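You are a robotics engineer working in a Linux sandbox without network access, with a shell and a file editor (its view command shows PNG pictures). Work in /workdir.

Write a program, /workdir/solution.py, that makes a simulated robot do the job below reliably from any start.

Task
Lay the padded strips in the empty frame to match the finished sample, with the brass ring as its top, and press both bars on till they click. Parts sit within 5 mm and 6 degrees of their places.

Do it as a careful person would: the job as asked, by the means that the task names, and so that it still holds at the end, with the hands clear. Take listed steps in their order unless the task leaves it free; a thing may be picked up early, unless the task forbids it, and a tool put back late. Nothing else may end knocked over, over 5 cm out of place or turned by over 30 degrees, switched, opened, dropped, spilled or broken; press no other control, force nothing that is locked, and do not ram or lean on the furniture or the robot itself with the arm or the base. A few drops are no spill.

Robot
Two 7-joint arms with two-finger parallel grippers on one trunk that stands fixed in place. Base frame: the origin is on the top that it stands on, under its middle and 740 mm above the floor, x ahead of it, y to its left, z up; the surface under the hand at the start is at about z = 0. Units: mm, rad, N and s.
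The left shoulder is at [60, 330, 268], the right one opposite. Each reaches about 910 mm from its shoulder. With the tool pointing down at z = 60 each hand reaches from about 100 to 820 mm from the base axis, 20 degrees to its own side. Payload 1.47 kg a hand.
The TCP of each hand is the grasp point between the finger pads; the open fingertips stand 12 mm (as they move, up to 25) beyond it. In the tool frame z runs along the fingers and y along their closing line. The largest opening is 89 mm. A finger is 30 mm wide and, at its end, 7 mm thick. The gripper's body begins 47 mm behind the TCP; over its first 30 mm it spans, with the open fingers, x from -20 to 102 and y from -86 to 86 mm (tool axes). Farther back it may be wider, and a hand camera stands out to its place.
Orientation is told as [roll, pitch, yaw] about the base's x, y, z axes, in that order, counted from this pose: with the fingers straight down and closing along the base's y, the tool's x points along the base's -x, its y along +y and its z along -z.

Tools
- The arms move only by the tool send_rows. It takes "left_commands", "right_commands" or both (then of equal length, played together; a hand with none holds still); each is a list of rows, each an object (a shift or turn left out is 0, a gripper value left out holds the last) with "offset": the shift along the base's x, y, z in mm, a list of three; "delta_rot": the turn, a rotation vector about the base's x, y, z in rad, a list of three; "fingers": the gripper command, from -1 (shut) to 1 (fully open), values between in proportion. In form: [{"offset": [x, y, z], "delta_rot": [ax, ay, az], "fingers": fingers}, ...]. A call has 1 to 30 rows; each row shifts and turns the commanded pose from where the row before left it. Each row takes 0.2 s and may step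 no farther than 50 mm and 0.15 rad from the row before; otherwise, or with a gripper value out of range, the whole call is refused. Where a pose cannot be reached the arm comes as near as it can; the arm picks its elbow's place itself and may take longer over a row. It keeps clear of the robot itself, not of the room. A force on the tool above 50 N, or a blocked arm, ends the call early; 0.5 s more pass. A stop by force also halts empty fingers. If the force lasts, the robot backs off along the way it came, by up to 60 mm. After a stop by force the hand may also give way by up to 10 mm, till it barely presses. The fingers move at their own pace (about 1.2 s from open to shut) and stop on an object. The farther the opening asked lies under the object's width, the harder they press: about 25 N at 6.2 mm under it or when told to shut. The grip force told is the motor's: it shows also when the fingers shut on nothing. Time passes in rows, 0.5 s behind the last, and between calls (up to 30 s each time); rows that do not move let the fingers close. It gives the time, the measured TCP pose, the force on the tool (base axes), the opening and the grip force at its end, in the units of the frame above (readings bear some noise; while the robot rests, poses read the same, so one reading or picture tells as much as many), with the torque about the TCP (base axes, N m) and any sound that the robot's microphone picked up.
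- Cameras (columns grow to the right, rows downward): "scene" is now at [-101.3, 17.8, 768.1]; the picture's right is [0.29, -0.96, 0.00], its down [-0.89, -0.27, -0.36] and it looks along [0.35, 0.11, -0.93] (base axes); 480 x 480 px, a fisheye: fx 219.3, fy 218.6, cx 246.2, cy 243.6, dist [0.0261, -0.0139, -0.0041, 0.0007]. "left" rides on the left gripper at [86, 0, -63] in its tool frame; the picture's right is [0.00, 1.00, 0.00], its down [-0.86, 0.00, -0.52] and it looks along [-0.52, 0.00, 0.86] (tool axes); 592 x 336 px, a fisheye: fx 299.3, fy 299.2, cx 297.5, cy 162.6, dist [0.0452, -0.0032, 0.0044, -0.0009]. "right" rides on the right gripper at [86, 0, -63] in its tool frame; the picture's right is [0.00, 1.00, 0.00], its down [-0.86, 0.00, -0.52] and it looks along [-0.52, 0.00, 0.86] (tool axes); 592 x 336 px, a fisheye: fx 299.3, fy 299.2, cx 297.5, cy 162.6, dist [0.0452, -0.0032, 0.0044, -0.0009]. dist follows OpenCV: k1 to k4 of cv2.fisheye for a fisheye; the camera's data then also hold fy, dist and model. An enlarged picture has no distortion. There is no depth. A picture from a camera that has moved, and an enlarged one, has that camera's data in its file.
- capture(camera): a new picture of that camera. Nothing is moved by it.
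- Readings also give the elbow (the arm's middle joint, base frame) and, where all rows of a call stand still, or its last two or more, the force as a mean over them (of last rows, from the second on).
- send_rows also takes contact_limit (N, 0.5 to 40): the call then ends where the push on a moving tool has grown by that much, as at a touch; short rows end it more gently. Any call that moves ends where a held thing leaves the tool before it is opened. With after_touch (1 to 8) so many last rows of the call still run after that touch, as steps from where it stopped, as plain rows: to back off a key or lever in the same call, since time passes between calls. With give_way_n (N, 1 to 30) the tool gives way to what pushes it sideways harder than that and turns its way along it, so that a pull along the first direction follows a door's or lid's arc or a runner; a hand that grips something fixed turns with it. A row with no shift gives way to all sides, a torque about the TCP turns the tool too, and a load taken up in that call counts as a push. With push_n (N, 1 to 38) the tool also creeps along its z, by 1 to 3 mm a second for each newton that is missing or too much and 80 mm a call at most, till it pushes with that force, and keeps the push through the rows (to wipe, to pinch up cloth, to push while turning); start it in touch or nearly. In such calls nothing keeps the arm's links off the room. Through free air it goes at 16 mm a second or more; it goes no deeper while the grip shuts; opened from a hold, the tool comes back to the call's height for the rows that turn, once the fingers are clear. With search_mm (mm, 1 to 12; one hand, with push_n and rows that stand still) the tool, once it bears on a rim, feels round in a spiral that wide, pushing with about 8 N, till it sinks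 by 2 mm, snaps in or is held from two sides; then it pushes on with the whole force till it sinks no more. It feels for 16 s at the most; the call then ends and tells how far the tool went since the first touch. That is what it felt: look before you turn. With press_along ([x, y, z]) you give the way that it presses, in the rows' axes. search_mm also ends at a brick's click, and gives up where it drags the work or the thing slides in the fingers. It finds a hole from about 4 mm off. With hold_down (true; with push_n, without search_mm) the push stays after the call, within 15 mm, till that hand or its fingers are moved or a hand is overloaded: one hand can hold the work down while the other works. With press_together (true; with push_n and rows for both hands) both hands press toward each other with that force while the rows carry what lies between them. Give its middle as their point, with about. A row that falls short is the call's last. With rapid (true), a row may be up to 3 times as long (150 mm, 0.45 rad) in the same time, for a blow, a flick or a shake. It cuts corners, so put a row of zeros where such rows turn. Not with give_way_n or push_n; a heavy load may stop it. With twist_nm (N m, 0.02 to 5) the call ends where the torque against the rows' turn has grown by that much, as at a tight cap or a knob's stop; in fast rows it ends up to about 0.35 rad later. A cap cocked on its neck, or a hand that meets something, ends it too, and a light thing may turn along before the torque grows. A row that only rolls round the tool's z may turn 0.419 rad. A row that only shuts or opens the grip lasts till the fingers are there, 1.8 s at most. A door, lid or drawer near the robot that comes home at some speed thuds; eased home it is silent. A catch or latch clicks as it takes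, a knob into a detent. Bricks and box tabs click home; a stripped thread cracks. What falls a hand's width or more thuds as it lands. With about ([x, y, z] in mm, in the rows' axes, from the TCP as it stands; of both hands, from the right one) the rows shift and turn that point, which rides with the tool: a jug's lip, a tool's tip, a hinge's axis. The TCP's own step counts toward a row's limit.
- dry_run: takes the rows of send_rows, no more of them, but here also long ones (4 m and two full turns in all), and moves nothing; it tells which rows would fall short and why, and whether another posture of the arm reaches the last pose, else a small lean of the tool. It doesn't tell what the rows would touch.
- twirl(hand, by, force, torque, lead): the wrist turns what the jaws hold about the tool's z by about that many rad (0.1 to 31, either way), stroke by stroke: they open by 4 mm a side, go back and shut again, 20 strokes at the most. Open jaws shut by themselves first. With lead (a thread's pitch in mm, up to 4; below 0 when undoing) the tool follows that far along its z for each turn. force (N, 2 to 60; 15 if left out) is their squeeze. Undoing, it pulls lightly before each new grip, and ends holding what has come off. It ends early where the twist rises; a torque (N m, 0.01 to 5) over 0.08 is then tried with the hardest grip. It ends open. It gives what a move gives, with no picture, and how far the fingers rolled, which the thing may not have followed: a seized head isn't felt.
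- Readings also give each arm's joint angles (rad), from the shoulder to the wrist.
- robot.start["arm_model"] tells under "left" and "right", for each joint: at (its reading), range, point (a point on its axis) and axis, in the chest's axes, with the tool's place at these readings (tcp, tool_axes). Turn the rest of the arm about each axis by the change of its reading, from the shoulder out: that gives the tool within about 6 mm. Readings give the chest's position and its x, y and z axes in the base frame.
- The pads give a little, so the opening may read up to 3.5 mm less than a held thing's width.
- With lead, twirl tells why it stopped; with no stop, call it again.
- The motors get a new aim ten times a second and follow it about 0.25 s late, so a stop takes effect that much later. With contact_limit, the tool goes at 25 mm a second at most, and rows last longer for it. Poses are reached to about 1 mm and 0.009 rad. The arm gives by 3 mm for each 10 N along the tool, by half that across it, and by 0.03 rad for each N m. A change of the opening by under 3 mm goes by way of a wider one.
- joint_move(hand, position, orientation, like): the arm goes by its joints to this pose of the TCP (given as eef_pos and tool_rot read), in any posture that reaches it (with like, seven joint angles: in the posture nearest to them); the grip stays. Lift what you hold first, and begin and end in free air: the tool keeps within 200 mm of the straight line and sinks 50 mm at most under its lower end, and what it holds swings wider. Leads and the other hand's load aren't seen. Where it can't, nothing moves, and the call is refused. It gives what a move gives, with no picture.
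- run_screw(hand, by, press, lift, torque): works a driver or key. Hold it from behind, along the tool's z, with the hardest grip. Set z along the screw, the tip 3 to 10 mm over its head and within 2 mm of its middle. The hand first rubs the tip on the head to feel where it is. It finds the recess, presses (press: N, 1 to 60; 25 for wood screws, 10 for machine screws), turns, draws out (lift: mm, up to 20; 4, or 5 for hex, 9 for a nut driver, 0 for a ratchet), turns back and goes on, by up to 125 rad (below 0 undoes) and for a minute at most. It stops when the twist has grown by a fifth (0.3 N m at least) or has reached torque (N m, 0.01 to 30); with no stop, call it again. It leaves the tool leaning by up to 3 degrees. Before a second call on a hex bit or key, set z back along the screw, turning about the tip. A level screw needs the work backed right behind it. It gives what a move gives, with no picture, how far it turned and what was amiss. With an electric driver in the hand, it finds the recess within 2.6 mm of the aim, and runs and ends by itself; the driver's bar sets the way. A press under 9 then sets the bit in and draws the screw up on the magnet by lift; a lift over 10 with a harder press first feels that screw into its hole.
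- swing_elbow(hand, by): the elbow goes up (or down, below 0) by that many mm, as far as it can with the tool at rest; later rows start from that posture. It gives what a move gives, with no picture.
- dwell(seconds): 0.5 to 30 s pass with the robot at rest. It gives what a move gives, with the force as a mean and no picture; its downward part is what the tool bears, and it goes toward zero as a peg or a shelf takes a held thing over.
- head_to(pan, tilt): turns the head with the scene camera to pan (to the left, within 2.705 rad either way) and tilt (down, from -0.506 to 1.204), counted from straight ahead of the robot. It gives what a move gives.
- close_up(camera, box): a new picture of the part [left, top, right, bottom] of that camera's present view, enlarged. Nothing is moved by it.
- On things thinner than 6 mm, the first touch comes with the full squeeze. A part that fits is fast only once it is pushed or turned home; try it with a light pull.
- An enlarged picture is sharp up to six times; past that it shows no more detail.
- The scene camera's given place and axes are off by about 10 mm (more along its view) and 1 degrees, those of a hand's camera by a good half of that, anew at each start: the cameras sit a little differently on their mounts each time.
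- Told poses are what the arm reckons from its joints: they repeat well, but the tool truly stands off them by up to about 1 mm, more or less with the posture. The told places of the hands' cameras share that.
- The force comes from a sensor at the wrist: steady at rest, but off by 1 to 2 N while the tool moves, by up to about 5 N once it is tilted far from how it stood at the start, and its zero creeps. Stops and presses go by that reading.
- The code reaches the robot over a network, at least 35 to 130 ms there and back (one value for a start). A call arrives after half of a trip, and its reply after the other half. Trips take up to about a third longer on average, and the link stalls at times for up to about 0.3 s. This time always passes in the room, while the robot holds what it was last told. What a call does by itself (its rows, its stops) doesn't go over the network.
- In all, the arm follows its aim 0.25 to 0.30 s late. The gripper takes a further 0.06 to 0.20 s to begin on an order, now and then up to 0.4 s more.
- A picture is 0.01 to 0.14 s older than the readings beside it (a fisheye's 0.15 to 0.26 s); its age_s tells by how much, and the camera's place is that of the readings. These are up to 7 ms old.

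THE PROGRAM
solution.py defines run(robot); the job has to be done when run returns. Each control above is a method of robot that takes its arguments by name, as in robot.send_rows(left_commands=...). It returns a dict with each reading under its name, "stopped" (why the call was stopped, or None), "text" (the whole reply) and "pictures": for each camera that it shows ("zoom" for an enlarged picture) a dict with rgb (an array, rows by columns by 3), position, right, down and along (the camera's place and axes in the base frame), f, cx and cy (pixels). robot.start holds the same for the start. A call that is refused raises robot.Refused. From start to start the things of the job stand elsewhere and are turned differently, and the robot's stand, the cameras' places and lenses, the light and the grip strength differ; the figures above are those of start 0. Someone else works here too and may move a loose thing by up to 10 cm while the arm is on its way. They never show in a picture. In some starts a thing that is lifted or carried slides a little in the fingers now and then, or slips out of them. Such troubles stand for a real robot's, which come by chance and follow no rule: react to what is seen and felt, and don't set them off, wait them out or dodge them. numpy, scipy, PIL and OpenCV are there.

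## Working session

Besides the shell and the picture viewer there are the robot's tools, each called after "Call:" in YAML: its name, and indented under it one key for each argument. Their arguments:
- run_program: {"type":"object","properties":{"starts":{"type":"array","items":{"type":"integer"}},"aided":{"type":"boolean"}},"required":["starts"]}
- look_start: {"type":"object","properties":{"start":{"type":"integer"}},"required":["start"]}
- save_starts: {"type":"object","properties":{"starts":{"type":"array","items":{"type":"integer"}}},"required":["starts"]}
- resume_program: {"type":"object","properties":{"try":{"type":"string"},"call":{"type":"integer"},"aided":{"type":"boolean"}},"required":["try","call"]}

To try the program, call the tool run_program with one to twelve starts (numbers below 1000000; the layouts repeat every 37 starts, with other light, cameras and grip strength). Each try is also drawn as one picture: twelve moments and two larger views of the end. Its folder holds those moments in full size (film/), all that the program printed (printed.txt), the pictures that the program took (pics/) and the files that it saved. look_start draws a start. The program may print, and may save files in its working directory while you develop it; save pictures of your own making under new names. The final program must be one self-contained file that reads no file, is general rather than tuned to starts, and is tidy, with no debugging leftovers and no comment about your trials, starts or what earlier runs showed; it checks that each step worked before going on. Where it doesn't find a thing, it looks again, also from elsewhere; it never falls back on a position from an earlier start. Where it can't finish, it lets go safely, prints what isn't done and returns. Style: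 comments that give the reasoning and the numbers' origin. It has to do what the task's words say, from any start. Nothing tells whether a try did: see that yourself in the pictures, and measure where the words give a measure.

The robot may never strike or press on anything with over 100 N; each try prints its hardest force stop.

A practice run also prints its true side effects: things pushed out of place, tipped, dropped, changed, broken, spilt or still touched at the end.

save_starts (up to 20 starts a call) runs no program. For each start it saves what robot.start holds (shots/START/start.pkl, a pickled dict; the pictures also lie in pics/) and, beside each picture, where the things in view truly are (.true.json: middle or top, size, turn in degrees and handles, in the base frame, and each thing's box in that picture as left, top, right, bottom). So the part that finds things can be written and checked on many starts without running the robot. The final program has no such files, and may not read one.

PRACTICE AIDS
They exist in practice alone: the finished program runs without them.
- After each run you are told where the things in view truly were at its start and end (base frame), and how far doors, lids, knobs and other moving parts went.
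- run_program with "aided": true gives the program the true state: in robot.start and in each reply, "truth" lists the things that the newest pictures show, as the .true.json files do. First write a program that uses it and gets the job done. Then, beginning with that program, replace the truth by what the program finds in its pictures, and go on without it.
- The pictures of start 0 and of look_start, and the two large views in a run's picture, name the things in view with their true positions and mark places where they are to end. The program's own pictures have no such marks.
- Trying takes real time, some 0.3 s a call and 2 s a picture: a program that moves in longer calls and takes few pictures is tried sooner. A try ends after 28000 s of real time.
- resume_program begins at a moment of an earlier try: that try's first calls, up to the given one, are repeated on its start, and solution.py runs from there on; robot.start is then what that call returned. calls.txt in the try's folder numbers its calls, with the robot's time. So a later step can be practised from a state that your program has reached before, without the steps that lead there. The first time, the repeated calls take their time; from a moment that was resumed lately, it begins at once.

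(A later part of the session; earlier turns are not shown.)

```bash
cd /workdir && cat src/c_see.py src/d_chart.py
```

```text
# ---------------------------------------------------------------------------- seeing

# Colours as log(R/G), log(B/G) and log G, less those of the table's wood in the same picture:
# that takes out each camera's cast and exposure. Measured on the parts' upper faces.
CLOTHS = {"red": (0.78, 0.30, -0.77), "orange": (0.61, -0.03, -0.41), "pink": (0.21, 0.36, -0.12),
          "yellow": (-0.02, -0.56, 0.10), "green": (-0.60, -0.13, -0.19),
          "teal": (-0.78, 0.29, -0.24), "blue": (-0.40, 0.71, -0.41),
          "cream": (-0.12, 0.13, 0.23), "white": (-0.19, 0.29, 0.36)}
PALETTE = {**CLOTHS, "brown": (0.08, 0.07, -0.49), "wood": (0, 0, 0), "tray": (-0.22, 0.30, -0.45)}
BACKING = (-0.12, 0.20, 0.0)
# The two pale cloths are hardly told from the backing but by their checks, this many mm apart.
CHECKS = {"white": 5.05, "cream": 6.1}
GREY = np.array(CLOTHS["white"][:2])


def colour_cost(colour, known, shade=0.35):
    """How unlike a known colour each pixel is, as minus a log likelihood.

    Shade and glare wash a colour out toward grey and change its brightness, but keep its hue,
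    so the hue is held to most strictly.
    """
    strength = np.linalg.norm(known[:2] - GREY)
    u = (known[:2] - GREY) / strength if strength > 0.1 else unit(-GREY)
    a, b = colour[..., 0] - known[0], colour[..., 1] - known[1]
    along, across = 0.04 + 0.2 * strength, 0.025 + 0.05 * strength
    return (((a * u[0] + b * u[1]) / along) ** 2 + ((a * u[1] - b * u[0]) / across) ** 2
            + ((colour[..., 2] - known[2]) / shade) ** 2) / 2 + np.log(along * across)


def classify(colour):
    """For each name in the palette, how likely each pixel is to show that colour."""
    cost = np.stack([colour_cost(colour, known) for known in PALETTE.values()]).astype(np.float32)
    odds = np.exp(cost.min(0) - cost)
    return dict(zip(PALETTE, odds / odds.sum(0)))


def sample(image, uv):
    uv = uv.astype(np.float32)
    grid = uv if uv.ndim == 3 else uv[None]
    out = cv2.remap(image, grid[..., 0], grid[..., 1], cv2.INTER_LINEAR,
                    borderMode=cv2.BORDER_REPLICATE)
    return out if uv.ndim == 3 else out[0]


class View:
    """A picture with its camera; mount corrects where the camera is told to be."""

    def __init__(self, picture, mount=np.zeros(6)):
        self.rgb = picture["rgb"].astype(np.float32)
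        axes = np.stack([picture[k] for k in ("right", "down", "along")], 1)
        self.told = Pose(picture["position"], Rotation.from_matrix(axes).as_matrix())
        self.pose = self.told.nudged(mount)
        self.f = np.array([picture["f"], picture.get("fy", picture["f"])])
        self.centre = np.array([picture["cx"], picture["cy"]])
        self.dist = picture.get("dist")
        self.clear = np.ones(self.rgb.shape[:2], np.float32)
        self.clear[[0, 1, -2, -1]] = self.clear[:, [0, 1, -2, -1]] = 0
        # The added 6 keeps the grain of dark pixels from swamping their ratios.
        log = np.log(cv2.GaussianBlur(self.rgb, (0, 0), 0.8) + 6)
        colour = np.stack([log[..., 0] - log[..., 1], log[..., 2] - log[..., 1], log[..., 1]], -1)
        self.colour = colour - self.wood(colour[::3, ::3].reshape(-1, 3))

    @staticmethod
    def wood(pixels):
        """The wood is the commonest bright colour whose blue lacks 1.5 times what its red gains."""
        a, b, light = pixels.T
        near = (b < -0.15) & (b > -0.55) & (np.abs(a + 0.65 * b) < 0.08) & (light > 4.4)
        wood = np.array([0.2, -0.3, 4.9], np.float32)
        for _ in range(3):
            if near.sum() > 100:
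                wood = np.median(pixels[near], 0)
            near = (np.hypot(a - wood[0], b - wood[1]) < 0.07) & (light > 4.4)
        return wood

    def project(self, points, pose=None):
        pose = pose or self.pose
        q = (points - pose.p) @ pose.R
        if self.dist is None:
            return self.centre + self.f * q[..., :2] / np.maximum(q[..., 2:], 1)
        r = np.hypot(q[..., 0], q[..., 1]) + 1e-9
        angle = np.arctan2(r, q[..., 2])
        bent = angle * np.polyval([*self.dist[::-1], 1], angle ** 2)
        return self.centre + self.f * q[..., :2] * (bent / r)[..., None]

    def shows(self, uv):
        return sample(self.clear, uv) > 0.9

    def pixels_per_mm(self, point):
        return self.f[0] / np.linalg.norm(point - self.pose.p)

    def block(self, points):
        """Leaves out what a convex body with these points hides."""
        points = points[unit(points - self.pose.p) @ self.pose.R[:, 2] > 0.15]
        if len(points) > 2:
            cv2.fillConvexPoly(self.clear, cv2.convexHull(self.project(points).astype(np.int32)), 0)

    def block_box(self, pose, low, high):
        self.block(pose(box_points(low, high, 5)))

    def block_balls(self, centres, radii):
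        for centre, radius in zip(centres, radii):
            # The balls right at the camera stand for its own mount, which it doesn't see.
            if np.linalg.norm(centre - self.pose.p) > radius + 60:
                self.block(centre + radius * BALL)

    def edges(self, like, uv, normal, reach):
        """Along each normal, the point within reach pixels where like falls from 1 to 0.

        Gives these points and how clear each fall is. The colours say which edge it is; the
        picture's own slope there says where it is, to a part of a pixel.
        """
        t = np.arange(-np.ceil(reach) - 5, np.ceil(reach) + 5.01, 0.5)
        line = uv[:, None] + t[None, :, None] * normal[:, None]
        aside = (normal[:, ::-1] * (1, -1))[:, None]
        total = np.cumsum(np.mean([sample(like, line + k * aside) for k in (-1.5, 0, 1.5)], 0), 1)
        rgb = np.mean([sample(self.rgb, line + k * aside) for k in (-1.5, 0, 1.5)], 0)
        i = np.arange(10, len(t) - 10)
        fall = (total[:, i - 1] - total[:, i - 9] - total[:, i + 8] + total[:, i]) / 8
        best = (fall * (1 - 0.3 * (t[i] / reach) ** 2)).argmax(1)
        rows = np.arange(len(uv))
        around = rgb[rows[:, None], i[best][:, None] + np.arange(-5, 6)]
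        slope = np.linalg.norm(around[:, 2:] - around[:, :-2], axis=-1)
        slope = np.maximum(slope - 0.5 * slope.max(1, keepdims=True), 0) + 1e-6
        found = t[i[best]] + 0.5 * slope @ np.arange(-4, 5) / slope.sum(1)
        return uv + found[:, None] * normal, fall[rows, best]


class Edges:
    """Points on a body's edges, matched with where one view shows those edges."""

    def __init__(self, view, like, pose, points, along, inward, reach):
        uv = view.project(pose(points))
        normal = unit(view.project(pose(points + 0.1 * along)) - uv)[:, ::-1] * (1, -1)
        inside = view.project(pose(points + 0.1 * inward)) - uv
        normal *= -np.sign((inside * normal).sum(1))[:, None]
        shown = view.shows(uv - 3 * normal) & view.shows(uv + 3 * normal)
        self.view, self.tried = view, points[shown]
        found, clear = view.edges(like, uv, normal, reach)
        good = shown & (clear > 0.3)
        self.points, self.found, self.normal = points[good], found[good], normal[good]

    def misses(self, pose, camera=None, stretch=1.0):
        uv = self.view.project(pose(self.points * (stretch, 1, 1)), camera)
        return ((uv - self.found) * self.normal).sum(1)

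    def support(self, pose, camera=None, stretch=1.0):
        """The share of the edges in view that were found about where the body has them."""
        allowed = max(1.5, 0.8 * self.view.pixels_per_mm(pose.p))
        close = np.exp(-(self.misses(pose, camera, stretch) / allowed) ** 2)
        return close.sum() / max(len(self.tried), 6)


def backing_stands_out(part, eye):
    return eye[2] < part.waist and not part.is_bar and part.colour not in CHECKS


def silhouette(part, eye):
    """The edges that bound a part's coloured faces as seen from eye, in its own axes.

    Gives points on them, their directions, directions into the colour, and the whole outline.
    """
    vertices = np.vstack([part.body, part.foot]) if part.is_bar else part.body
    rays = vertices - eye
    w = unit(-eye)
    u = unit(np.cross(w, np.eye(3)[np.abs(w).argmin()]))
    flat = np.stack([rays @ u, rays @ np.cross(w, u)], 1) / np.maximum(rays @ w, 1)[:, None]
    order = cv2.convexHull(flat.astype(np.float32) * 1e3, returnPoints=False).ravel()
    hull, in_body = vertices[order], order < len(part.body)
    # A line from a bar's cap to its stem only spans the step between them.
    sides = [(a, b, -(a + b)) for a, b, real in
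             zip(hull, np.roll(hull, 1, 0), in_body == np.roll(in_body, 1)) if real]
    if backing_stands_out(part, eye):
        # The grey backing is in view: the colour ends at its near edges, not at the pad's far ones.
        sides = [s for s in sides if max(s[0][2], s[1][2]) > part.waist + 3.1]
        x, y, z = part.foot[-1]
        for s in (1, -1):
            if s * eye[0] > x or not sides:
                sides.append((np.array([s * x, -y, z]), np.array([s * x, y, z]), s * X + Z))
            if s * eye[1] > y:
                sides.append((np.array([-x, s * y, z]), np.array([x, s * y, z]), s * Y + Z))
    rows = []
    for a, b, inward in sides:
        # Ends are short but alone tell the place along the part, so they are sampled closer.
        length = np.linalg.norm(b - a)
        count = int(min(length / 2, 6 + length / 8) + 0.4)
        rows += [(a + (b - a) * (k + 0.5) / count, (b - a) / length, unit(inward))
                 for k in range(count)]
    outline = np.concatenate([np.linspace(a, b, 6) for a, b in zip(hull, np.roll(hull, -1, 0))])
    return (*np.reshape(rows or [(X, Y, Z)], (-1, 3, 3)).transpose(1, 0, 2), outline)


def own_colours(view, part, pose):
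    """How much each pixel looks like the inside of the part's outline rather than its surround."""
    eye = pose.inv()(view.pose.p)
    inside = np.zeros(view.clear.shape, np.uint8)
    cv2.fillPoly(inside, [view.project(pose(silhouette(part, eye)[3])).round().astype(np.int32)], 1)
    if backing_stands_out(part, eye):
        backing = box_points(part.foot[0], part.foot[-1], 5)
        cv2.fillConvexPoly(inside, cv2.convexHull(view.project(pose(backing)).astype(np.int32)), 0)
    band = max(5.0, 9 * view.pixels_per_mm(pose.p))
    away = cv2.distanceTransform(1 - inside, cv2.DIST_L2, 3)
    near = away < 2 * band + 8
    bins = np.clip((view.colour[near] + (1.2, 1.2, 2.4)) / (0.04, 0.04, 0.15), 0, (63, 63, 23))
    bins = np.ravel_multi_index(bins.astype(int).T, (64, 64, 24))

    def share(mask):
        count = np.bincount(bins[(mask & (view.clear > 0))[near]], minlength=64 * 64 * 24)
        return gaussian_filter(count.reshape(64, 64, 24) / np.float32(count.sum() + 1), 0.7,
                               truncate=3).ravel()[bins]

    own, other = share(cv2.erode(inside, np.ones((3, 3))) > 0), share((away > 1.5) & (away < band))
    like = np.zeros(inside.shape, np.float32)
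    like[near] = own / (own + other + 2e-5)
    return like


def checked(view, part, pose, side):
    """How surely the padded face (side 1) or the backing (-1) shows the pale cloth's checks."""
    along = np.arange(4 - part.half[0], part.half[0] - 4)
    grid = np.stack(np.broadcast_arrays(along[:, None], np.arange(-4, 5), side * part.half[2]), -1)
    uv = view.project(pose(grid))
    light = sample(view.colour, uv)[..., 2].mean(1)
    light = (light - gaussian_filter(light, 3)) * view.shows(uv).all(1)
    periods = np.arange(3, 12, 0.04)
    waves = np.abs(np.exp(2j * np.pi * along / periods[:, None]) @ light)
    peak = waves[np.abs(periods / CHECKS[part.colour] - 1) < 0.04].max()
    # Checks stand 4 to 10 times over the other periods; the backing's grain stays under 3.
    return np.clip((peak / (np.median(waves) + 1e-6) - 2.5) / 1.5, 0, 1)


def faces_agree(view, part, pose):
    """The share of what the view shows of the part that looks as those faces should."""
    eye = pose.inv()(view.pose.p)
    grid = box_points(3 - part.half, part.half - 3, 5)
    agree = total = 1e-3
    for axis, side in itertools.product(range(3), (1, -1)):
        points = grid[grid[:, axis] == grid[0, axis]]
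        points[:, axis] = side * part.half[axis]
        facing = side * unit(eye - points)[:, axis]
        uv = view.project(pose(points))
        weight = view.shows(uv) * (facing > 0.2) * facing / part.size[axis]
        if not weight.any():
            continue
        # Brightness says little here, as sides lie in shade and the hand casts its own.
        own, backing, wood = (colour_cost(sample(view.colour, uv), known, shade=3.0)
                              for known in (PALETTE[part.colour], BACKING, PALETTE["wood"]))
        if part.is_bar:
            right, weight = own < np.minimum(backing, wood) + 1, weight * (axis == 2)
        elif part.colour in CHECKS:
            right = 1.0 * (np.minimum(own, backing) < wood + 1)
            if axis == 2 and facing.mean() > 0.35:
                right *= 0.75 + 0.25 * side * (2 * checked(view, part, pose, side) - 1)
        elif (axis, side) == (2, -1):
            right = backing < own
        else:
            right = own < np.minimum(backing, wood) + 1
        agree, total = agree + weight @ right, total + weight.sum()
    return agree / total


@dataclass
class Fit:
    pose: Pose
    length: float = 0.0
    outline: float = 0.0    # the share of its outline that the views bear out
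    faces: float = 0.0      # the share of its faces that look right
    ends: tuple = (0, 0)    # for each end, the share that is found; -1 where no view shows it

    @property
    def score(self):
        return self.outline * self.faces


def fit_part(views, part, guess, spread, reaches=(8, 4, 2), stretch=1e-4):
    """Fits the part's outline to the views, looking within each of reaches (mm) in turn.

    spread tells how far it may shift along and turn about its own axes from guess, and
    stretch by what share its length may differ.
    """
    def match(view, pose, reach):
        points, along, inward, _ = silhouette(part, pose.inv()(view.pose.p))
        pixels = max(2.0, reach * view.pixels_per_mm(pose.p))
        return Edges(view, own_colours(view, part, pose), pose, points, along, inward, pixels)

    x = np.zeros(7)
    for reach in reaches:
        matches = [match(view, guess.nudged(x[:6]), reach) for view in views]
        if sum(len(m.points) for m in matches) < 10:
            return Fit(guess)
        x = solve(lambda y: np.concatenate([m.misses(guess.nudged(y[:6]), stretch=1 + y[6])
                                            for m in matches]), x, (*spread, stretch))
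    pose = guess.nudged(x[:6])
    shares = [(m.support(pose, None, 1 + x[6]), faces_agree(m.view, part, pose)) for m in matches]
    # End faces lie in shade, so they are found less exactly; 4 mm still tells parts apart.
    matches, ends = [match(view, pose, 4) for view in views], []
    for side in (1, -1):
        counts = [[(side * points[:, 0] > part.half[0] - 3.2).sum() for points in (m.points, m.tried)]
                  for m in matches]
        ends.append(max([found / tried for found, tried in counts if tried >= 5], default=-1))
    return Fit(pose, part.size[0] * (1 + x[6]), *np.mean(shares, 0), ends)


def levelled(views, part, fit):
    """The fit held to lying flat on the table or a tray, where it nearly says so already.

    An outline tells little about how a strip is rolled, and the pads don't quite square it.
    """
    pose = fit.pose
    up = np.abs(pose.R[2]).argmax()
    normal = pose.R[:, up] * np.sign(pose.R[2, up])
    ground = min((0, TRAY), key=lambda z: abs(z + part.half[up] - pose.p[2]))
    # With one end on a tray it would rise by the tray's height or more over its length.
    rise = 0 if up == 0 else abs(pose.R[2, 0]) * part.size[0]
    if normal[2] < np.cos(0.22) or rise > 0.55 * TRAY or abs(ground + part.half[up] - pose.p[2]) > 3:
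        return fit
    tilt = np.cross(normal, Z)
    guess = part.resting(*pose.p[:2], turn(unit(tilt), np.arcsin(np.linalg.norm(tilt))) @ pose.R, ground)
    upward = np.arange(3) == up
    flat = fit_part(views, part, guess, (*np.where(upward, 0.2, 3), *np.where(upward, 0.05, 0.002)),
                    (2.5, 1.5))
    return flat if flat.score > fit.score - 0.15 else fit


@dataclass
class Blob:
    """A patch of one colour on a chart, taken as a rectangle."""
    pose: Pose
    length: float
    cut: bool     # it runs into ground that wasn't seen, so it may be longer
    view: View


class Chart:
    """Views laid flat at the height of the parts' tops and classed by colour."""

    CELL, HEIGHT = 2.5, 16.0

    def __init__(self, views, low, high):
        xs, ys = (np.arange(a, b, self.CELL) for a, b in zip(low, high))
        self.points = np.stack([*np.meshgrid(xs, ys, indexing="ij"),
                                np.full((len(xs), len(ys)), self.HEIGHT)], -1)
        self.views, self.source = views, np.zeros(self.points.shape[:2], int)
        colour, best = np.zeros(self.points.shape, np.float32), np.full(self.source.shape, np.inf)
        for i, view in enumerate(views):
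            uv = view.project(self.points)
            off_middle = np.linalg.norm(uv / view.clear.shape[::-1] - 0.5, axis=-1)
            take = view.shows(uv) & (off_middle < best)
            colour[take], best[take] = sample(view.colour, uv)[take], off_middle[take]
            self.source[take] = i
        self.seen = best < np.inf
        # Shadows are taken out by the brightness of the wood within about 50 mm.
        wood = (classify(colour)["wood"] > 0.9) * self.seen.astype(np.float32)
        colour[..., 2] -= (cv2.GaussianBlur(wood * colour[..., 2], (0, 0), 20)
                           / (cv2.GaussianBlur(wood, (0, 0), 20) + 0.02))
        self.like = {name: like * self.seen for name, like in classify(colour).items()}
        # Pale cloth differs from felt and walls only in being a narrow, brighter thing.
        light = np.where(self.seen, colour[..., 2], 1).astype(np.float32)
        brighter = cv2.morphologyEx(light, cv2.MORPH_TOPHAT, self.disc(20)) > 0.1
        self.like["white"] = (self.like["white"] + self.like.pop("cream")) * brighter

    def disc(self, radius):
        return cv2.getStructuringElement(cv2.MORPH_ELLIPSE, (2 * int(radius / self.CELL) + 1,) * 2)

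    def within(self, pose, half, margin=0.0):
        return box_distance(pose.inv()(self.points)[..., :2], -half[:2], half[:2]) < margin

    def blobs(self, colour, allowed):
        """The patches of that colour in the allowed cells that are large enough for a part."""
        mask = ((self.like[colour] > 0.4) & allowed).astype(np.uint8)
        # Where two colours meet, their blend makes a thin line of a third; opening drops it.
        mask = cv2.morphologyEx(cv2.medianBlur(mask, 3), cv2.MORPH_OPEN, self.disc(5))
        count, label = cv2.connectedComponents(mask)
        rim = cv2.dilate((~self.seen).astype(np.uint8), self.disc(6)) > 0
        found = []
        for cells in (np.argwhere(label == i) for i in range(1, count)):
            while len(cells) * self.CELL ** 2 > 300:
                xy = self.points[tuple(cells.T)][:, :2].astype(np.float32)
                own = np.ones(len(xy), bool)
                if min(cv2.minAreaRect(xy)[1]) > 65:
                    own = self.fullest_band(xy)
                (x, y), (a, b), angle = cv2.minAreaRect(xy[own])
                pose = Pose.flat(x, y, self.HEIGHT, np.radians(angle + 90 * (b > a)))
                view = self.views[np.bincount(self.source[tuple(cells[own].T)]).argmax()]
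                # Seen at a slant, a part's end face adds to its length.
                sight = pose.inv()(view.pose.p)
                length = max(a, b) - 0.6 * HIGH * abs(sight[0] / sight[2])
                if own.sum() * self.CELL ** 2 > 300:
                    found.append(Blob(pose, length, rim[tuple(cells[own].T)].sum() > 5, view))
                cells = cells[~own]
        return found

    @staticmethod
    def fullest_band(xy):
        """Of parts that touch, the longest: the points in the fullest straight band of 40 mm."""
        bands = []
        for angle in np.arange(0, np.pi, 0.05):
            across = xy @ (np.cos(angle), np.sin(angle))
            middles = np.arange(across.min(), across.max(), 4)
            bands.append(max(np.abs(across - middles[:, None]) < 20, key=np.sum))
        return max(bands, key=np.sum)

    def find_frame(self):
        """The brown square with the brass ring outside one side; its y points to the ring."""
        brown = self.like["brown"] - 0.3 * self.seen.astype(np.float32)
        grid = np.arange(-130, 130.1, self.CELL)
        grid = np.stack([*np.meshgrid(grid, grid, indexing="ij"), np.zeros((len(grid),) * 2)], -1)
        best = (0.35, None)
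        for yaw in np.arange(0, np.pi / 2, 0.045):
            out = np.abs(np.abs(grid @ turn(Z, yaw)).max(-1) - (INNER + OUTER) / 2)
            kernel = (out < 7) / (out < 7).sum() - 0.5 * ((out > 12) & (out < 20)) / (out < 8).sum()
            match = cv2.filter2D(brown, -1, kernel, borderType=cv2.BORDER_CONSTANT)
            if match.max() > best[0]:
                best = (match.max(), Pose.flat(*self.points.reshape(-1, 3)[match.argmax(), :2], 0, yaw))
        if best[1] is None:
            return None
        turns = [best[1] @ Pose.flat(0, 0, 0, k * np.pi / 2) for k in range(4)]
        brass = [self.like["yellow"][self.within(t @ Pose(Y * RING), np.array([16, 16]))].sum()
                 for t in turns]
        return turns[np.argmax(brass)], max(brass) > 2 * sorted(brass)[-2] + 8

    def find_walls(self):
        """Whatever borders the table behind and at its sides, as three boxes."""
        wood = cv2.morphologyEx((self.like["wood"] > 0.3).astype(np.uint8), cv2.MORPH_OPEN,
                                self.disc(18))
        # Nearer the robot a wooden floor shows beside the table, so only its far half counts.
        top = (wood > 0) & (self.points[..., 0] > 480)
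        xy = self.points[top][:, :2].astype(np.float32)
        yaw = (np.radians(cv2.minAreaRect(xy)[2]) + np.pi / 4) % (np.pi / 2) - np.pi / 4
        table = Pose.flat(0, 0, 0, yaw)
        x, y = (xy @ table.R[:2, :2]).T
        far, right, left = np.percentile(x, 99), *np.percentile(y, (0.3, 99.7))
        return [(table, (far, -3e3, -1e3), (3e3, 3e3, 3e3)),
                (table, (-3e3, -3e3, -1e3), (3e3, right, 3e3)),
                (table, (250, left, -1e3), (3e3, 3e3, 3e3))]


def frame_edges(view, frame, reach, covered=()):
    """Matches the rails' upper edges that stand out against what lies beyond them.

    Their lower edges are left out, as shadows blur those; so are the sides that a bar covers.
    """
    # Brown is redder than the line on which wood, felt and trays lie, and darker than wood.
    redness = view.colour[..., 0] + 0.65 * view.colour[..., 1]
    odds = np.clip((redness - 0.06) / 0.018 - 3 * (view.colour[..., 2] + 0.25), -30, 30)
    like = ((redness < 0.33) / (1 + np.exp(-odds))).astype(np.float32)
    eye, rows = frame.inv()(view.pose.p), []
    for out in (X, -X, Y, -Y):
        along = np.cross(Z, out)
        for t in np.arange(-88, 89, 4):
            by_peg_or_ring = out[1] and (abs(abs(t) - PEG_ALONG) < 7 or abs(t) < 19)
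            if by_peg_or_ring or out[1] in covered:
                continue
            if eye @ out < OUTER:
                rows.append((OUTER * out + t * along + RAIL * Z, along, -out))
            if eye @ out > INNER:
                rows.append((INNER * out + t * along + RAIL * Z, along, out))
    return Edges(view, like, frame, *np.array(rows).transpose(1, 0, 2),
                 max(2.0, reach * view.pixels_per_mm(frame.p)))


def slid(frame, by):
    return frame @ Pose.flat(by[0], by[1], 0, by[2])


def fit_frame(view, guess, covered=()):
    """The frame's pose from one view, or None unless rails that run both ways bear it out."""
    x = np.zeros(3)
    for reach in (7, 3, 1.5):
        match = frame_edges(view, slid(guess, x), reach, covered)
        if len(match.points) < 25:
            return None
        x = solve(lambda y: match.misses(slid(guess, y)), x, (4, 4, 0.04))
    close = match.points[np.abs(match.misses(slid(guess, x))) < 1.2]
    on_sides = np.abs(close[:, 0]) > 90
    if min(on_sides.sum(), (~on_sides).sum()) < 12 or len(close) < 0.4 * len(match.tried):
        return None
    return slid(guess, x)


def fit_mount(views, guess):
    """A hand camera's true place and the frame's pose, from views of the frame from all round.

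    An error in the mount turns with the hand while the frame stays, which tells the two apart.
    Gives None unless all views agree, as they won't if the frame was moved between them.
    """
    x = np.zeros(9)
    for reach in (12, 8, 5, 2.5, 1.5):
        for view in views:
            view.pose = view.told.nudged(x[:6])
        matches = [frame_edges(view, slid(guess, x[6:]), reach) for view in views]
        if min(len(m.points) for m in matches) < 15:
            return None
        x = solve(lambda y: np.concatenate([m.misses(slid(guess, y[6:]), m.view.told.nudged(y[:6]))
                                            for m in matches]),
                  x, (8, 8, 8, 0.02, 0.02, 0.02, 20, 20, 0.1), rounds=4, noise=0.3)
    frame = slid(guess, x[6:])
    agree = min(m.support(frame, m.view.told.nudged(x[:6])) for m in matches) > 0.5
    return (x[:6], frame) if agree else None


# ---------------------------------------------------------------------------- the sample

def cabin():
    """The log cabin's 17 places as (round, x, y, length, runs along x), in laying order.

    Each round is an L of a short and a long strip; they go round the middle on alternate
    corners. The order works from the corner at (+x, -y) to the opposite one, so that each
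    piece can be slid toward +x and -y against others or the rails.
    """
    inward, outward = [], []
    for k in range(4):
        side, off = SQUARE + 2 * WIDE * k, (SQUARE + WIDE) / 2 + WIDE * k
        inward = [(2 * k + 1, WIDE / 2, -off, side + WIDE, True),
                  (2 * k + 1, off, 0, side, False)] + inward
        outward += [(2 * k + 2, -off, -WIDE / 2, side + WIDE, False),
                    (2 * k + 2, 0, off, side + 2 * WIDE, True)]
    return inward + [(0, 0, 0, SQUARE, True)] + outward


# The eight ways in which that pattern can lie in a square: turned and mirrored.
LAYS = [turn(Z, k * np.pi / 2).round() @ mirror
        for mirror in (np.eye(3), np.array([[0, -1, 0], [-1, 0, 0], [0, 0, 1]])) for k in range(4)]


def find_sample(view):
    """The pixel around which the most cloth colours lie close together."""
    like = classify(view.colour)
    size = int(130 * view.f[0] / 950)
    strong = [c for c in CLOTHS if c not in ("white", "cream")]
    spread = sum(np.sqrt(cv2.blur(((like[c] > 0.6) * view.clear).astype(np.float32), (size, size))
                         .clip(0, 0.1)) for c in strong)
    spread = cv2.GaussianBlur(spread, (0, 0), size / 4)
    return np.array(np.unravel_index(spread.argmax(), spread.shape)[::-1], float)


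def read_sample(view):
    """From an enlarged picture: the sample's pose, how its pattern lies, each round's colour."""
    points, rounds = [], []
    for n, x, y, length, along_x in cabin():
        for t, s in itertools.product(np.arange(5, length - 4, 11) - length / 2, (-6, 0, 6)):
            points.append((x + t, y + s, 0) if along_x else (x + s, y + t, 0))
            rounds.append(n)
    # The bars hide the outer half of the outermost strips.
    keep = np.abs(points).max(1) < 85
    points, rounds = np.array(points)[keep], np.array(rounds)[keep]
    members = np.eye(9)[rounds].T / np.bincount(rounds)[:, None]
    smooth = cv2.GaussianBlur(view.colour * np.float32([1, 1, 0.5]), (0, 0), 2)
    # It leans back on its easel and faces the robot, its middle about 135 mm up.
    ray = view.pose.R @ (*(find_sample(view) - view.centre) / view.f, 1)
    start = Pose(view.pose.p + ray * (135 - view.pose.p[2]) / ray[2],
                 turn(Y, 0.45) @ np.array([-Y, Z, -X]).T)
    steps = np.array([10, 10, 40, 0.1, 0.1, 0.03])

    def unevenness(x, lay):
        colours = sample(smooth, view.project(start.nudged(x * steps)(points @ lay.T)))
        return (members @ (colours - (members @ colours)[rounds]) ** 2).sum() + 1e-3 * x[2:] @ x[2:]

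    # A pattern and its mirror image have the same colours, so four lays are tried here.
    tries = [(np.array([a, b, 0, 0, 0, 0]), k) for k in range(4)
             for a, b in itertools.product(np.arange(-3.5, 3.6, 0.7), repeat=2)]
    x, k = min(tries, key=lambda t: unevenness(t[0], LAYS[t[1]]))
    best = minimize(unevenness, x, (LAYS[k],), "Powell", options={"xtol": 0.02, "ftol": 1e-3})
    pose = start.nudged(best.x * steps)
    colours = members @ sample(view.colour, view.project(pose(points @ LAYS[k].T)))
    # Leaning toward the light, the sample is brighter or darker than the table as a whole.
    colours[:, 2] += np.mean([c[2] for c in CLOTHS.values()]) - colours[:, 2].mean()
    cost = np.array([colour_cost(colours, known) for known in CLOTHS.values()]).T
    names = [list(CLOTHS)[i] for i in linear_sum_assignment(cost)[1]]

    def seam_darkness(lay):
        """Where each round's two strips would meet, how much darker it is than just beside."""
        dark = []
        for n, x, y, length, along_x in cabin():
            if 0 < n < 8 and not along_x:
                end = y + length / 2 * (1 if n % 2 == 0 else -1)
                grid = box_points((x - 5, end - 5, 0), (x + 5, end + 5, 0), 11)[::11]
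                light = sample(view.colour, view.project(pose(grid @ lay.T)))[:, 2]
                light = light.reshape(11, 11).mean(0)
                dark.append(np.median(light) - light.min())
        return np.median(dark)

    lay = max((LAYS[k], LAYS[k + 4]), key=seam_darkness)
    return (pose, lay, names) if best.fun < 0.15 else None
```

```bash
cd /workdir && sed -n 1,400p src/e_job.py
```

```text
# ---------------------------------------------------------------------------- the job

DEPTH = 5.5       # how far the tips reach down a strip's sides; it drops that far when let go
ASIDE = 3.5       # how far off its place a strip is lowered: more than all errors together
OVERRUN = 0.4     # how far past its place it is slid, which closes up the ones before it
TIPPED = 1.0      # a strip on its side falls onto its backing from atan(9 / 10) = 0.73 rad on
HOVER = 112.0     # from this height the hand's camera sees all four rails
TOP = FLOOR + HIGH


@dataclass
class Grasp:
    arm: Arm
    tool: Pose
    held: Pose      # the part in the tool's axes
    width: float
    direct: bool    # held like this, the part can go straight to its place


def upright(pose):
    return pose.R[2, 2] > 0.75


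def load_of(part, held):
    """A held part as balls in the tool's axes."""
    radius = part.half[2] + 2
    ends = held([(radius - 2 - part.half[0], 0, 0), (part.half[0] + 2 - radius, 0, 0)])
    return chain(*ends, radius)


def kind(part):
    """White and cream pass into each other with the light; their lengths tell them apart."""
    return "white" if part.colour in CHECKS else part.colour


def near_any(point, places):
    return any(np.linalg.norm((point - place)[:2]) < 28 for place in places)


def lifted(tool, by):
    """Drawn back along the fingers."""
    return tool.shifted(-by * tool.R[:, 2])


class Job:
    def __init__(self, robot):
        self.robot, self.readings, self.furniture = robot, dict(robot.start), []
        self.arms = [Arm(robot, hand, self.readings, self.furniture) for hand in HANDS]
        self.arms[0].other, self.arms[1].other = self.arms[::-1]
        self.scene_mount = np.zeros(6)
        self.frame = self.sample = self.lay = self.chart = self.holding = None
        self.parts = []

    # ------------------------------------------------------------------------ finding things

    def scene(self, box=None):
        if box is None:
            return View(self.robot.capture(camera="scene")["pictures"]["scene"], self.scene_mount)
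        reply = self.robot.close_up(camera="scene", box=[int(np.clip(v, 0, 480)) for v in box])
        return View(reply["pictures"]["zoom"], self.scene_mount)

    def block_sample(self, view):
        view.block_box(self.sample, (-130, -150, -50), (130, 150, 20))

    def read_the_sample(self):
        """Looks up the pattern, enlarged so that its seams show."""
        for pan in (0.0, 0.3, -0.3):
            # At this tilt the picture's middle rows hold the whole table and the easel.
            self.robot.head_to(pan=pan, tilt=1.1)
            self.robot.dwell(seconds=0.5)
            u, v = find_sample(self.scene())
            found = read_sample(self.scene((u - 45, v - 45, u + 45, v + 45)))
            if found:
                break
        else:
            raise Trouble("the sample can't be made out")
        if pan:
            self.robot.head_to(pan=0.0, tilt=1.1)
            self.robot.dwell(seconds=0.5)
        self.sample, self.lay, colours = found
        for n, x, y, length, along_x in cabin():
            along = self.lay @ (X if along_x else Y)
            slot = Pose(self.lay @ (x, y, FLOOR + HIGH / 2), np.array([along, np.cross(Z, along), Z]).T)
            self.parts.append(Part(colours[n], (length, WIDE if n else SQUARE, HIGH), slot))
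        for side in (1, -1):
            self.parts.append(Part("brown", BAR, Pose((0, side * PEG_ACROSS, RAIL + BAR[2] / 2))))

    def survey(self):
        """Charts the table from the scene camera, with both arms out of the way."""
        for arm in self.arms:
            arm.park()
        views = [self.scene(box) for box in ((50, 135, 260, 345), (146, 120, 346, 320),
                                             (232, 135, 442, 345))]
        body = np.vstack([POLE] + [arm.body() for arm in self.arms])
        for view in views:
            view.block_balls(body[:, :3], body[:, 3] + 8)
            self.block_sample(view)
        self.chart = Chart(views, (-40, -1020), (820, 1020))
        # The easel: the leaning sample with all behind it, and the ledge that it stands on.
        foot = Pose.flat(*self.sample.p[:2], 0, np.arctan2(*self.sample.R[1::-1, 0]))
        self.furniture[:] = self.chart.find_walls() + [
            (self.sample, (-118, -125, -200), (118, 145, 8)), (foot, (-105, -75, 0), (105, 150, 35))]

    def calibrate(self, arm):
        """Finds the hand camera's true place, and with it the frame's; then feels for the felt."""
        for _ in range(3):
            bearing = np.arctan2(*(self.frame.p - arm.shoulder)[1::-1])
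            views, turns = [], (0.5, 1.7, 2.9, 4.1, 5.5)
            for k, psi in enumerate(turns):
                z = (215, 150)[k % 2]
                # The camera's axis leans 0.55 rad back toward the tool from 86 mm beside it.
                poses = [Pose.flat(*self.frame.p[:2], z, bearing + psi + more)
                         @ Pose(X * (86 - 0.42 * (z + 50)), DOWN) for more in (0, 0.25, -0.25)]
                poses = [p.shifted(-back * turn(Z, bearing) @ X) for back in (0, 50, 100) for p in poses]
                good = np.flatnonzero(arm.feasible(poses, arm.opening)[1] > 10)
                if len(good):
                    arm.travel(poses[good[0]])
                    views.append(arm.look())
                    if len(views) == 1:
                        self.spot_frame(views[0])
            found = len(views) >= 3 and fit_mount(views, self.frame)
            if found:
                arm.mount, self.frame = found
                break
            self.survey()
            self.spot_frame(self.chart)
        else:
            raise Trouble(f"the {arm.hand} hand's views of the frame don't agree")
        R = turn(Z, np.arctan2(-arm.pose.R[0, 1], arm.pose.R[1, 1]) - 0.3) @ DOWN
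        poses = [Pose(self.frame.p + (FLOOR + fingertip(0)) * Z + back * turn(Z, bearing) @ X, R)
                 for back in (0, -60, 60)]
        good = np.flatnonzero(arm.feasible(poses, 0)[1] > 5)
        if len(good):
            touch = poses[good[0]]
            arm.travel(lifted(touch, 70))
            arm.move(lifted(touch, 14), opening=0)
            arm.grip(0)
            if not arm.feel(lifted(touch, -4), 2.5):
                arm.tip_error = np.clip(arm.pose.p[2] - touch.p[2], -2.5, 2.5)
            arm.move(lifted(touch, 90), opening=34)

    def spot_frame(self, source):
        """Finds the frame roughly in a chart or a view, wherever it lies there."""
        if isinstance(source, View):
            self.block_sample(source)
            source = Chart([source], self.frame.p[:2] - 260, self.frame.p[:2] + 260)
        found = source.find_frame()
        if found is None:
            return False
        frame, ring_seen = found
        if not ring_seen:
            if self.frame is None:
                return False
            quarters = np.round(wrap(self.frame.yaw - frame.yaw) / (np.pi / 2))
            frame = slid(frame, (0, 0, quarters * np.pi / 2))
        self.frame = frame
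        return True

    def check_frame(self, arm, view):
        """Measures the frame anew: sliding strips in shifts it, and someone may have moved it."""
        covered = [np.sign(p.slot.p[1]) for p in self.parts if p.is_bar and p.done]
        found = fit_frame(view, self.frame, covered)
        if found is None:
            poses = [arm.pose.shifted((0, 0, up)) for up in (120, 70)]
            for pose, gap in zip(poses, arm.feasible(poses, arm.opening)[1]):
                if gap > 5:
                    arm.move(pose)
                    self.spot_frame(arm.look())
                    break
            return False
        self.frame = found
        return True

    def blobs(self, chart, colour):
        """The chart's patches of a colour that may be loose parts."""
        # The robot's white feet and what lies behind them could pass for pale cloth.
        allowed = chart.points[..., 0] > 0
        for arm in self.arms:
            allowed &= np.linalg.norm((chart.points - arm.shoulder)[..., :2], axis=-1) > 70
        for pose, low, high in self.furniture:
            allowed &= box_distance(pose.inv()(chart.points), low, high) > 5
        if colour == "brown":
            allowed &= ~chart.within(self.frame, np.array([OUTER, OUTER]), 9)
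        if colour == "yellow":
            allowed &= ~chart.within(self.frame @ Pose(Y * RING), np.array([17, 17]))
        for part in self.parts:
            if part.done and kind(part) == colour:
                allowed &= ~chart.within(self.frame @ part.slot, part.half, 7)
        return chart.blobs(colour, allowed)

    def assign(self, chart, parts):
        """Gives these parts the chart's patches that suit their lengths and are no other's."""
        for colour in {kind(part) for part in parts}:
            wanted = [part for part in parts if kind(part) == colour]
            others = [p for p in self.parts if kind(p) == colour and p.pose and p not in wanted]
            blobs = [b for b in self.blobs(chart, colour)
                     if not near_any(b.pose.p, [p.pose.p for p in others if not p.done])]
            # The further columns stand for not being seen: a misfit of 30 mm is as likely.
            cost = np.hstack([np.full((len(wanted), len(blobs)), 99.0), np.full((len(wanted),) * 2, 30.0)])
            for (i, part), (j, blob) in itertools.product(enumerate(wanted), enumerate(blobs)):
                short = part.size[0] - blob.length
                if not near_any(blob.pose.p, part.mirages):
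                    cost[i, j] = 12 + short / 10 if blob.cut and short > 12 else abs(short)
            for i, j in zip(*linear_sum_assignment(cost)):
                if j < len(blobs):
                    wanted[i].pose = Pose(blobs[j].pose.p * (1, 1, 0) + 13 * Z, blobs[j].pose.R)

    def resurvey(self):
        """Finds all loose parts anew; those out of the scene camera's sight keep their places."""
        self.survey()
        loose = [p for p in self.parts if not p.done and (
            p.pose is None or self.chart.seen[self.chart.within(Pose(p.pose.p), p.half)].all())]
        for part in loose:
            part.pose = None
        self.assign(self.chart, loose)

    def search(self, part):
        """Looks with the hands where the scene camera can't, then over all the rest."""
        unseen = np.where(self.chart.seen, 0.02, 1.0) * (self.chart.points[..., 0] > 20)
        for pose, low, high in self.furniture:
            unseen *= box_distance(pose.inv()(self.chart.points), low, high) > 0
        body = np.vstack([POLE[:2]] + [arm.column[:1] for arm in self.arms])
        unseen *= ball_gaps(np.dstack([self.chart.points, 0 * unseen])[:, :, None], body) > 25
        unseen *= self.chart.within(Pose(self.frame.p * Y), np.array([900, 700]))
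        for _ in range(14):
            worth = cv2.GaussianBlur(unseen, (0, 0), 80 / Chart.CELL)
            target = self.chart.points.reshape(-1, 3)[worth.argmax()]
            unseen[self.chart.within(Pose(target), np.array([40, 40]))] = 0
            try:
                view = self.look_at(target)
            except Trouble:
                continue
            self.block_sample(view)
            missing = [p for p in self.parts if not p.done and p.pose is None]
            self.assign(Chart([view], target[:2] - 280, target[:2] + 280), missing)
            if part.pose:
                return
            near = self.chart.within(Pose(target), np.array([120, 120]), 100)
            unseen[near & view.shows(view.project(self.chart.points))] = 0
        part.mirages.clear()
        raise Trouble(f"{part} is nowhere to be seen")

    def look_at(self, target):
        """A wide view of a place from whichever hand gets there soonest."""
        poses = [Pose.flat(*target[:2], 250, yaw) @ Pose(X * back, DOWN)
                 for back in (-40, -110, -170) for yaw in np.arange(0, 2 * np.pi, np.pi / 6)]
        ways = []
        for arm in self.arms:
            q, gaps = arm.feasible(poses, arm.opening)
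            ways += [(np.abs(q[i] - arm.q).max() / 4 + i // 12, arm.hand, i, arm)
                     for i in np.flatnonzero(gaps > 15)]
        if not ways:
            raise Trouble(f"no hand can look at {target.round()}")
        *_, i, arm = min(ways)
        arm.travel(poses[i])
        return arm.look()

    @staticmethod
    def fit_lying(views, part, pose, spread, **options):
        """The best fit among the ways that a part can lie at the flat pose."""
        # With each way goes how readily it is believed: most parts lie upright.
        ways = [(1.0, np.eye(3)), (0.92, turn(X, np.pi / 2)), (0.92, turn(X, -np.pi / 2)),
                (0.75, turn(X, np.pi))]
        if part.size[0] < 60:
            ways += [(0.8, turn(Y, np.pi / 2)), (0.8, turn(Y, -np.pi / 2))]
        if part.size[0] < 40:
            # So short a piece shows its direction poorly.
            ways = [(belief, turn(Z, k * np.pi / 4) @ R) for belief, R in ways for k in range(4)]
        best = (-1, None)
        for belief, R in ways:
            belief *= 0.5 if np.abs(R[2]).argmax() == part.not_up else 1
            if best[0] < 0.85 * belief:
                guess = part.resting(*pose.p[:2], turn(Z, pose.yaw) @ R, pose.p[2] - HIGH / 2)
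                fit = fit_part(views, part, guess, spread, **options)
                best = max(best, (belief * fit.score, fit), key=lambda b: b[0])
        return best[1]

    def locate(self, part, view):
        """Finds the part in a hand's view near where it was last seen, telling it by its length."""
        self.block_sample(view)
        around, eye = part.pose.p[:2], view.pose.p
        chart = Chart([view], around - 240, around + 240)
        found = []
        for blob in self.blobs(chart, kind(part)):
            short = part.size[0] - blob.length
            if short < -60 or (short > 45 and not blob.cut) or near_any(blob.pose.p, part.mirages):
                continue
            # Its middle is half-way up a tray's step, or else it fell on the strips in the frame.
            in_frame = np.abs(self.frame.inv()(blob.pose.p)[:2]).max() < OUTER
            # Where only a piece of it shows, that may be either of its ends.
            shifts = (0, short / 2, -short / 2) if short > 12 else (0,)
            for z, shift in itertools.product((13, 33)[:1 + in_frame], shifts):
                middle = eye + (blob.pose(X * shift) - eye) * (eye[2] - z - 3) / (eye[2] - Chart.HEIGHT)
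                fit = self.fit_lying([view], part, Pose(middle - 3 * Z, blob.pose.R),
                                     (8, 4, 1.5, 0.04, 0.04, 0.2), stretch=0.1)
                note("locate", part, fit.pose, blob=blob.length, length=fit.length, o=fit.outline, e=np.array(fit.ends), f=fit.faces)
                # An end out of view counts for less than one that is found, but doesn't refute.
                sure = fit.score * min(0.6 if end < 0 else end for end in fit.ends)
                if sure > 0.25 and abs(fit.length - part.size[0]) < 10:
                    found.append((sure - np.linalg.norm(fit.pose.p[:2] - around) / 1000, fit.pose))
                if sure > 0.6:
                    break
        if found:
            part.pose = max(found, key=lambda f: f[0])[1]
        return bool(found)

    # ------------------------------------------------------------------------ taking and moving

    def slot_tools(self, part, held):
        """The tool's poses with the part in its place, either way round."""
        return [self.frame @ part.slot @ Pose(R=turn(Z, a)) @ held.inv() for a in (0, np.pi)]

    def overlooks(self, tool):
        """Poses turned like tool whose camera stands just inside the frame's nearest rail."""
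        R = turn(Z, np.arctan2(-tool.R[0, 1], tool.R[1, 1])) @ DOWN
        middle = self.frame.p + 32 * R[:, 0] + HOVER * Z
        toward = (tool.p - middle) * (1, 1, 0)
        return [Pose(middle + share * toward, R) for share in (0, 0.4, 0.8)]

    def way_in(self, arm, part, held):
        """A pose to look at the frame from and the pose that lays the part, or None."""
        ways = []
        for tool in self.slot_tools(part, held):
            poses = [tool, lifted(tool, 40)] + self.overlooks(tool)
            q, gaps = arm.feasible(poses, part.size[1] + 8, NO_LOAD)
            for i in (2, 3, 4):
                if min(gaps[0], gaps[1], gaps[i] - 5) > 0:
                    cost = np.abs(q[i] - arm.q).max() + i + max(0, 25 - gaps[0]) / 10
                    ways.append((cost, poses[i], tool))
        return min(ways, key=lambda way: way[0])[1:] if ways else None

    def best_grasp(self, part, pose=None):
        """The best way to take the part as it lies, from above and across its narrow way."""
        pose = pose or part.pose
        up = np.abs(pose.R[2]).argmax()
        # A part that isn't upright is taken by its face and backing, so that it can be tipped.
        holds = [(pose, 1 if up == 2 else 2)]
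        if up == 2 and part.size[0] == part.size[1]:
            holds.append((pose @ Pose.flat(0, 0, 0, np.pi / 2), 1))
        elif up == 2 and part.size[0] < 75:
            holds.append((pose, 0))
        options = []
        for (pose, closing), flip in itertools.product(holds, (1, -1)):
            z, y = pose.R[:, up] * np.sign(pose.R[2, up]), flip * pose.R[:, closing]
            top = Pose(pose.p + z * part.half[up], np.array([np.cross(y, z), y, z]).T)
            half, width = part.half[3 - up - closing], part.size[closing]
            # The camera sees 68 mm along a held part on its own side; the end must show.
            best = min(0, 68 - half)
            offsets = {best, *(s * max(0, half - 14) for s in (-1, -0.6, -0.3, 0.3, 0.6, 1))}
            for offset, lean in itertools.product(offsets, (0, 0.3, -0.3, 0.6, -0.6, 0.85, -0.85)):
                tool = lifted(top @ Pose((offset, 0, -DEPTH), turn(Y, lean) @ DOWN), fingertip(width))
                plain = (lean == 0 and closing == 1 and upright(pose)
                         and -0.3 * half <= offset - best <= (half < 50) * 0.3 * half)
                options.append((tool, tool.inv() @ pose, width, plain,
                                abs(offset - best) / 15 + abs(lean) * 10 + 2 * (closing == 0)))
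        near = [(p.pose, -p.half, p.half) for p in self.parts if p.pose and p is not part]
        hands = [hand_balls(o[2] + 12) for o in options]
        balls = np.array([np.column_stack([o[0](hand[:, :3]), hand[:, 3]])
                          for o, hand in zip(options, hands)])
        crowding = np.maximum(0, 4 - box_gaps(balls, near)) * 2
        crowding += 100 * ((balls[..., 2] - balls[..., 3]).min(1) < 2)
        tools, ranked = [o[0] for o in options], []
        for arm in self.arms:
            q, gaps = arm.feasible(tools + [lifted(t, 45) for t in tools], options[0][2] + 12, NO_LOAD)
            gaps = gaps.reshape(2, -1).min(0)
            for i in np.flatnonzero(gaps > 0):
                cost = (options[i][4] + crowding[i] + max(0, 20 - gaps[i]) / 5
                        + np.abs(q[i] - arm.q).max() + 2 * (arm.pose.p[2] > 800))
                ranked.append((cost, arm, *options[i][:4]))
        # Putting it down to take it anew is worth a cost of 25.
        best = (80, None)
        for cost, arm, tool, held, width, plain in sorted(ranked, key=lambda r: r[0]):
            if cost >= best[0]:
                break
            direct = plain and self.way_in(arm, part, held) is not None
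            if cost + 25 * (not direct) < best[0]:
                best = (cost + 25 * (not direct),
                        Grasp(arm, lifted(tool, arm.tip_error), held.shifted(Z * arm.tip_error),
                              width, direct))
        if best[1] is None:
            raise Trouble(f"no hand can get at {part}")
        return best[1]

    def side_view(self, grasp, opposite=None):
        """A view from above and beside the grasp, which with the one from above gives the height."""
        arm = grasp.arm
        R = turn(Z, np.arctan2(-grasp.tool.R[0, 1], grasp.tool.R[1, 1])) @ DOWN
        middle = Pose(grasp.tool(grasp.held.p) * (1, 1, 0), R)
        sides = (1, -1) if opposite is None else [-np.sign(middle.inv()(opposite.pose.p)[1])] * 2
        poses = [middle @ Pose((x, s * y, -z)) for z in (140, 220) for x, y in
                 ((10, 105), (10, 75), (60, 90), (-40, 90), (0, 40), (70, 0), (-30, 0)) for s in sides]
        q, gaps = arm.feasible(poses, arm.opening)
        cost = np.arange(len(poses)) // 2 + np.abs(q - arm.q)[:, :6].max(1) + 100 * (gaps < 10)
        if cost.min() > 100:
            return self.look_at(middle.p)
        arm.travel(poses[cost.argmin()])
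        return arm.look()
```

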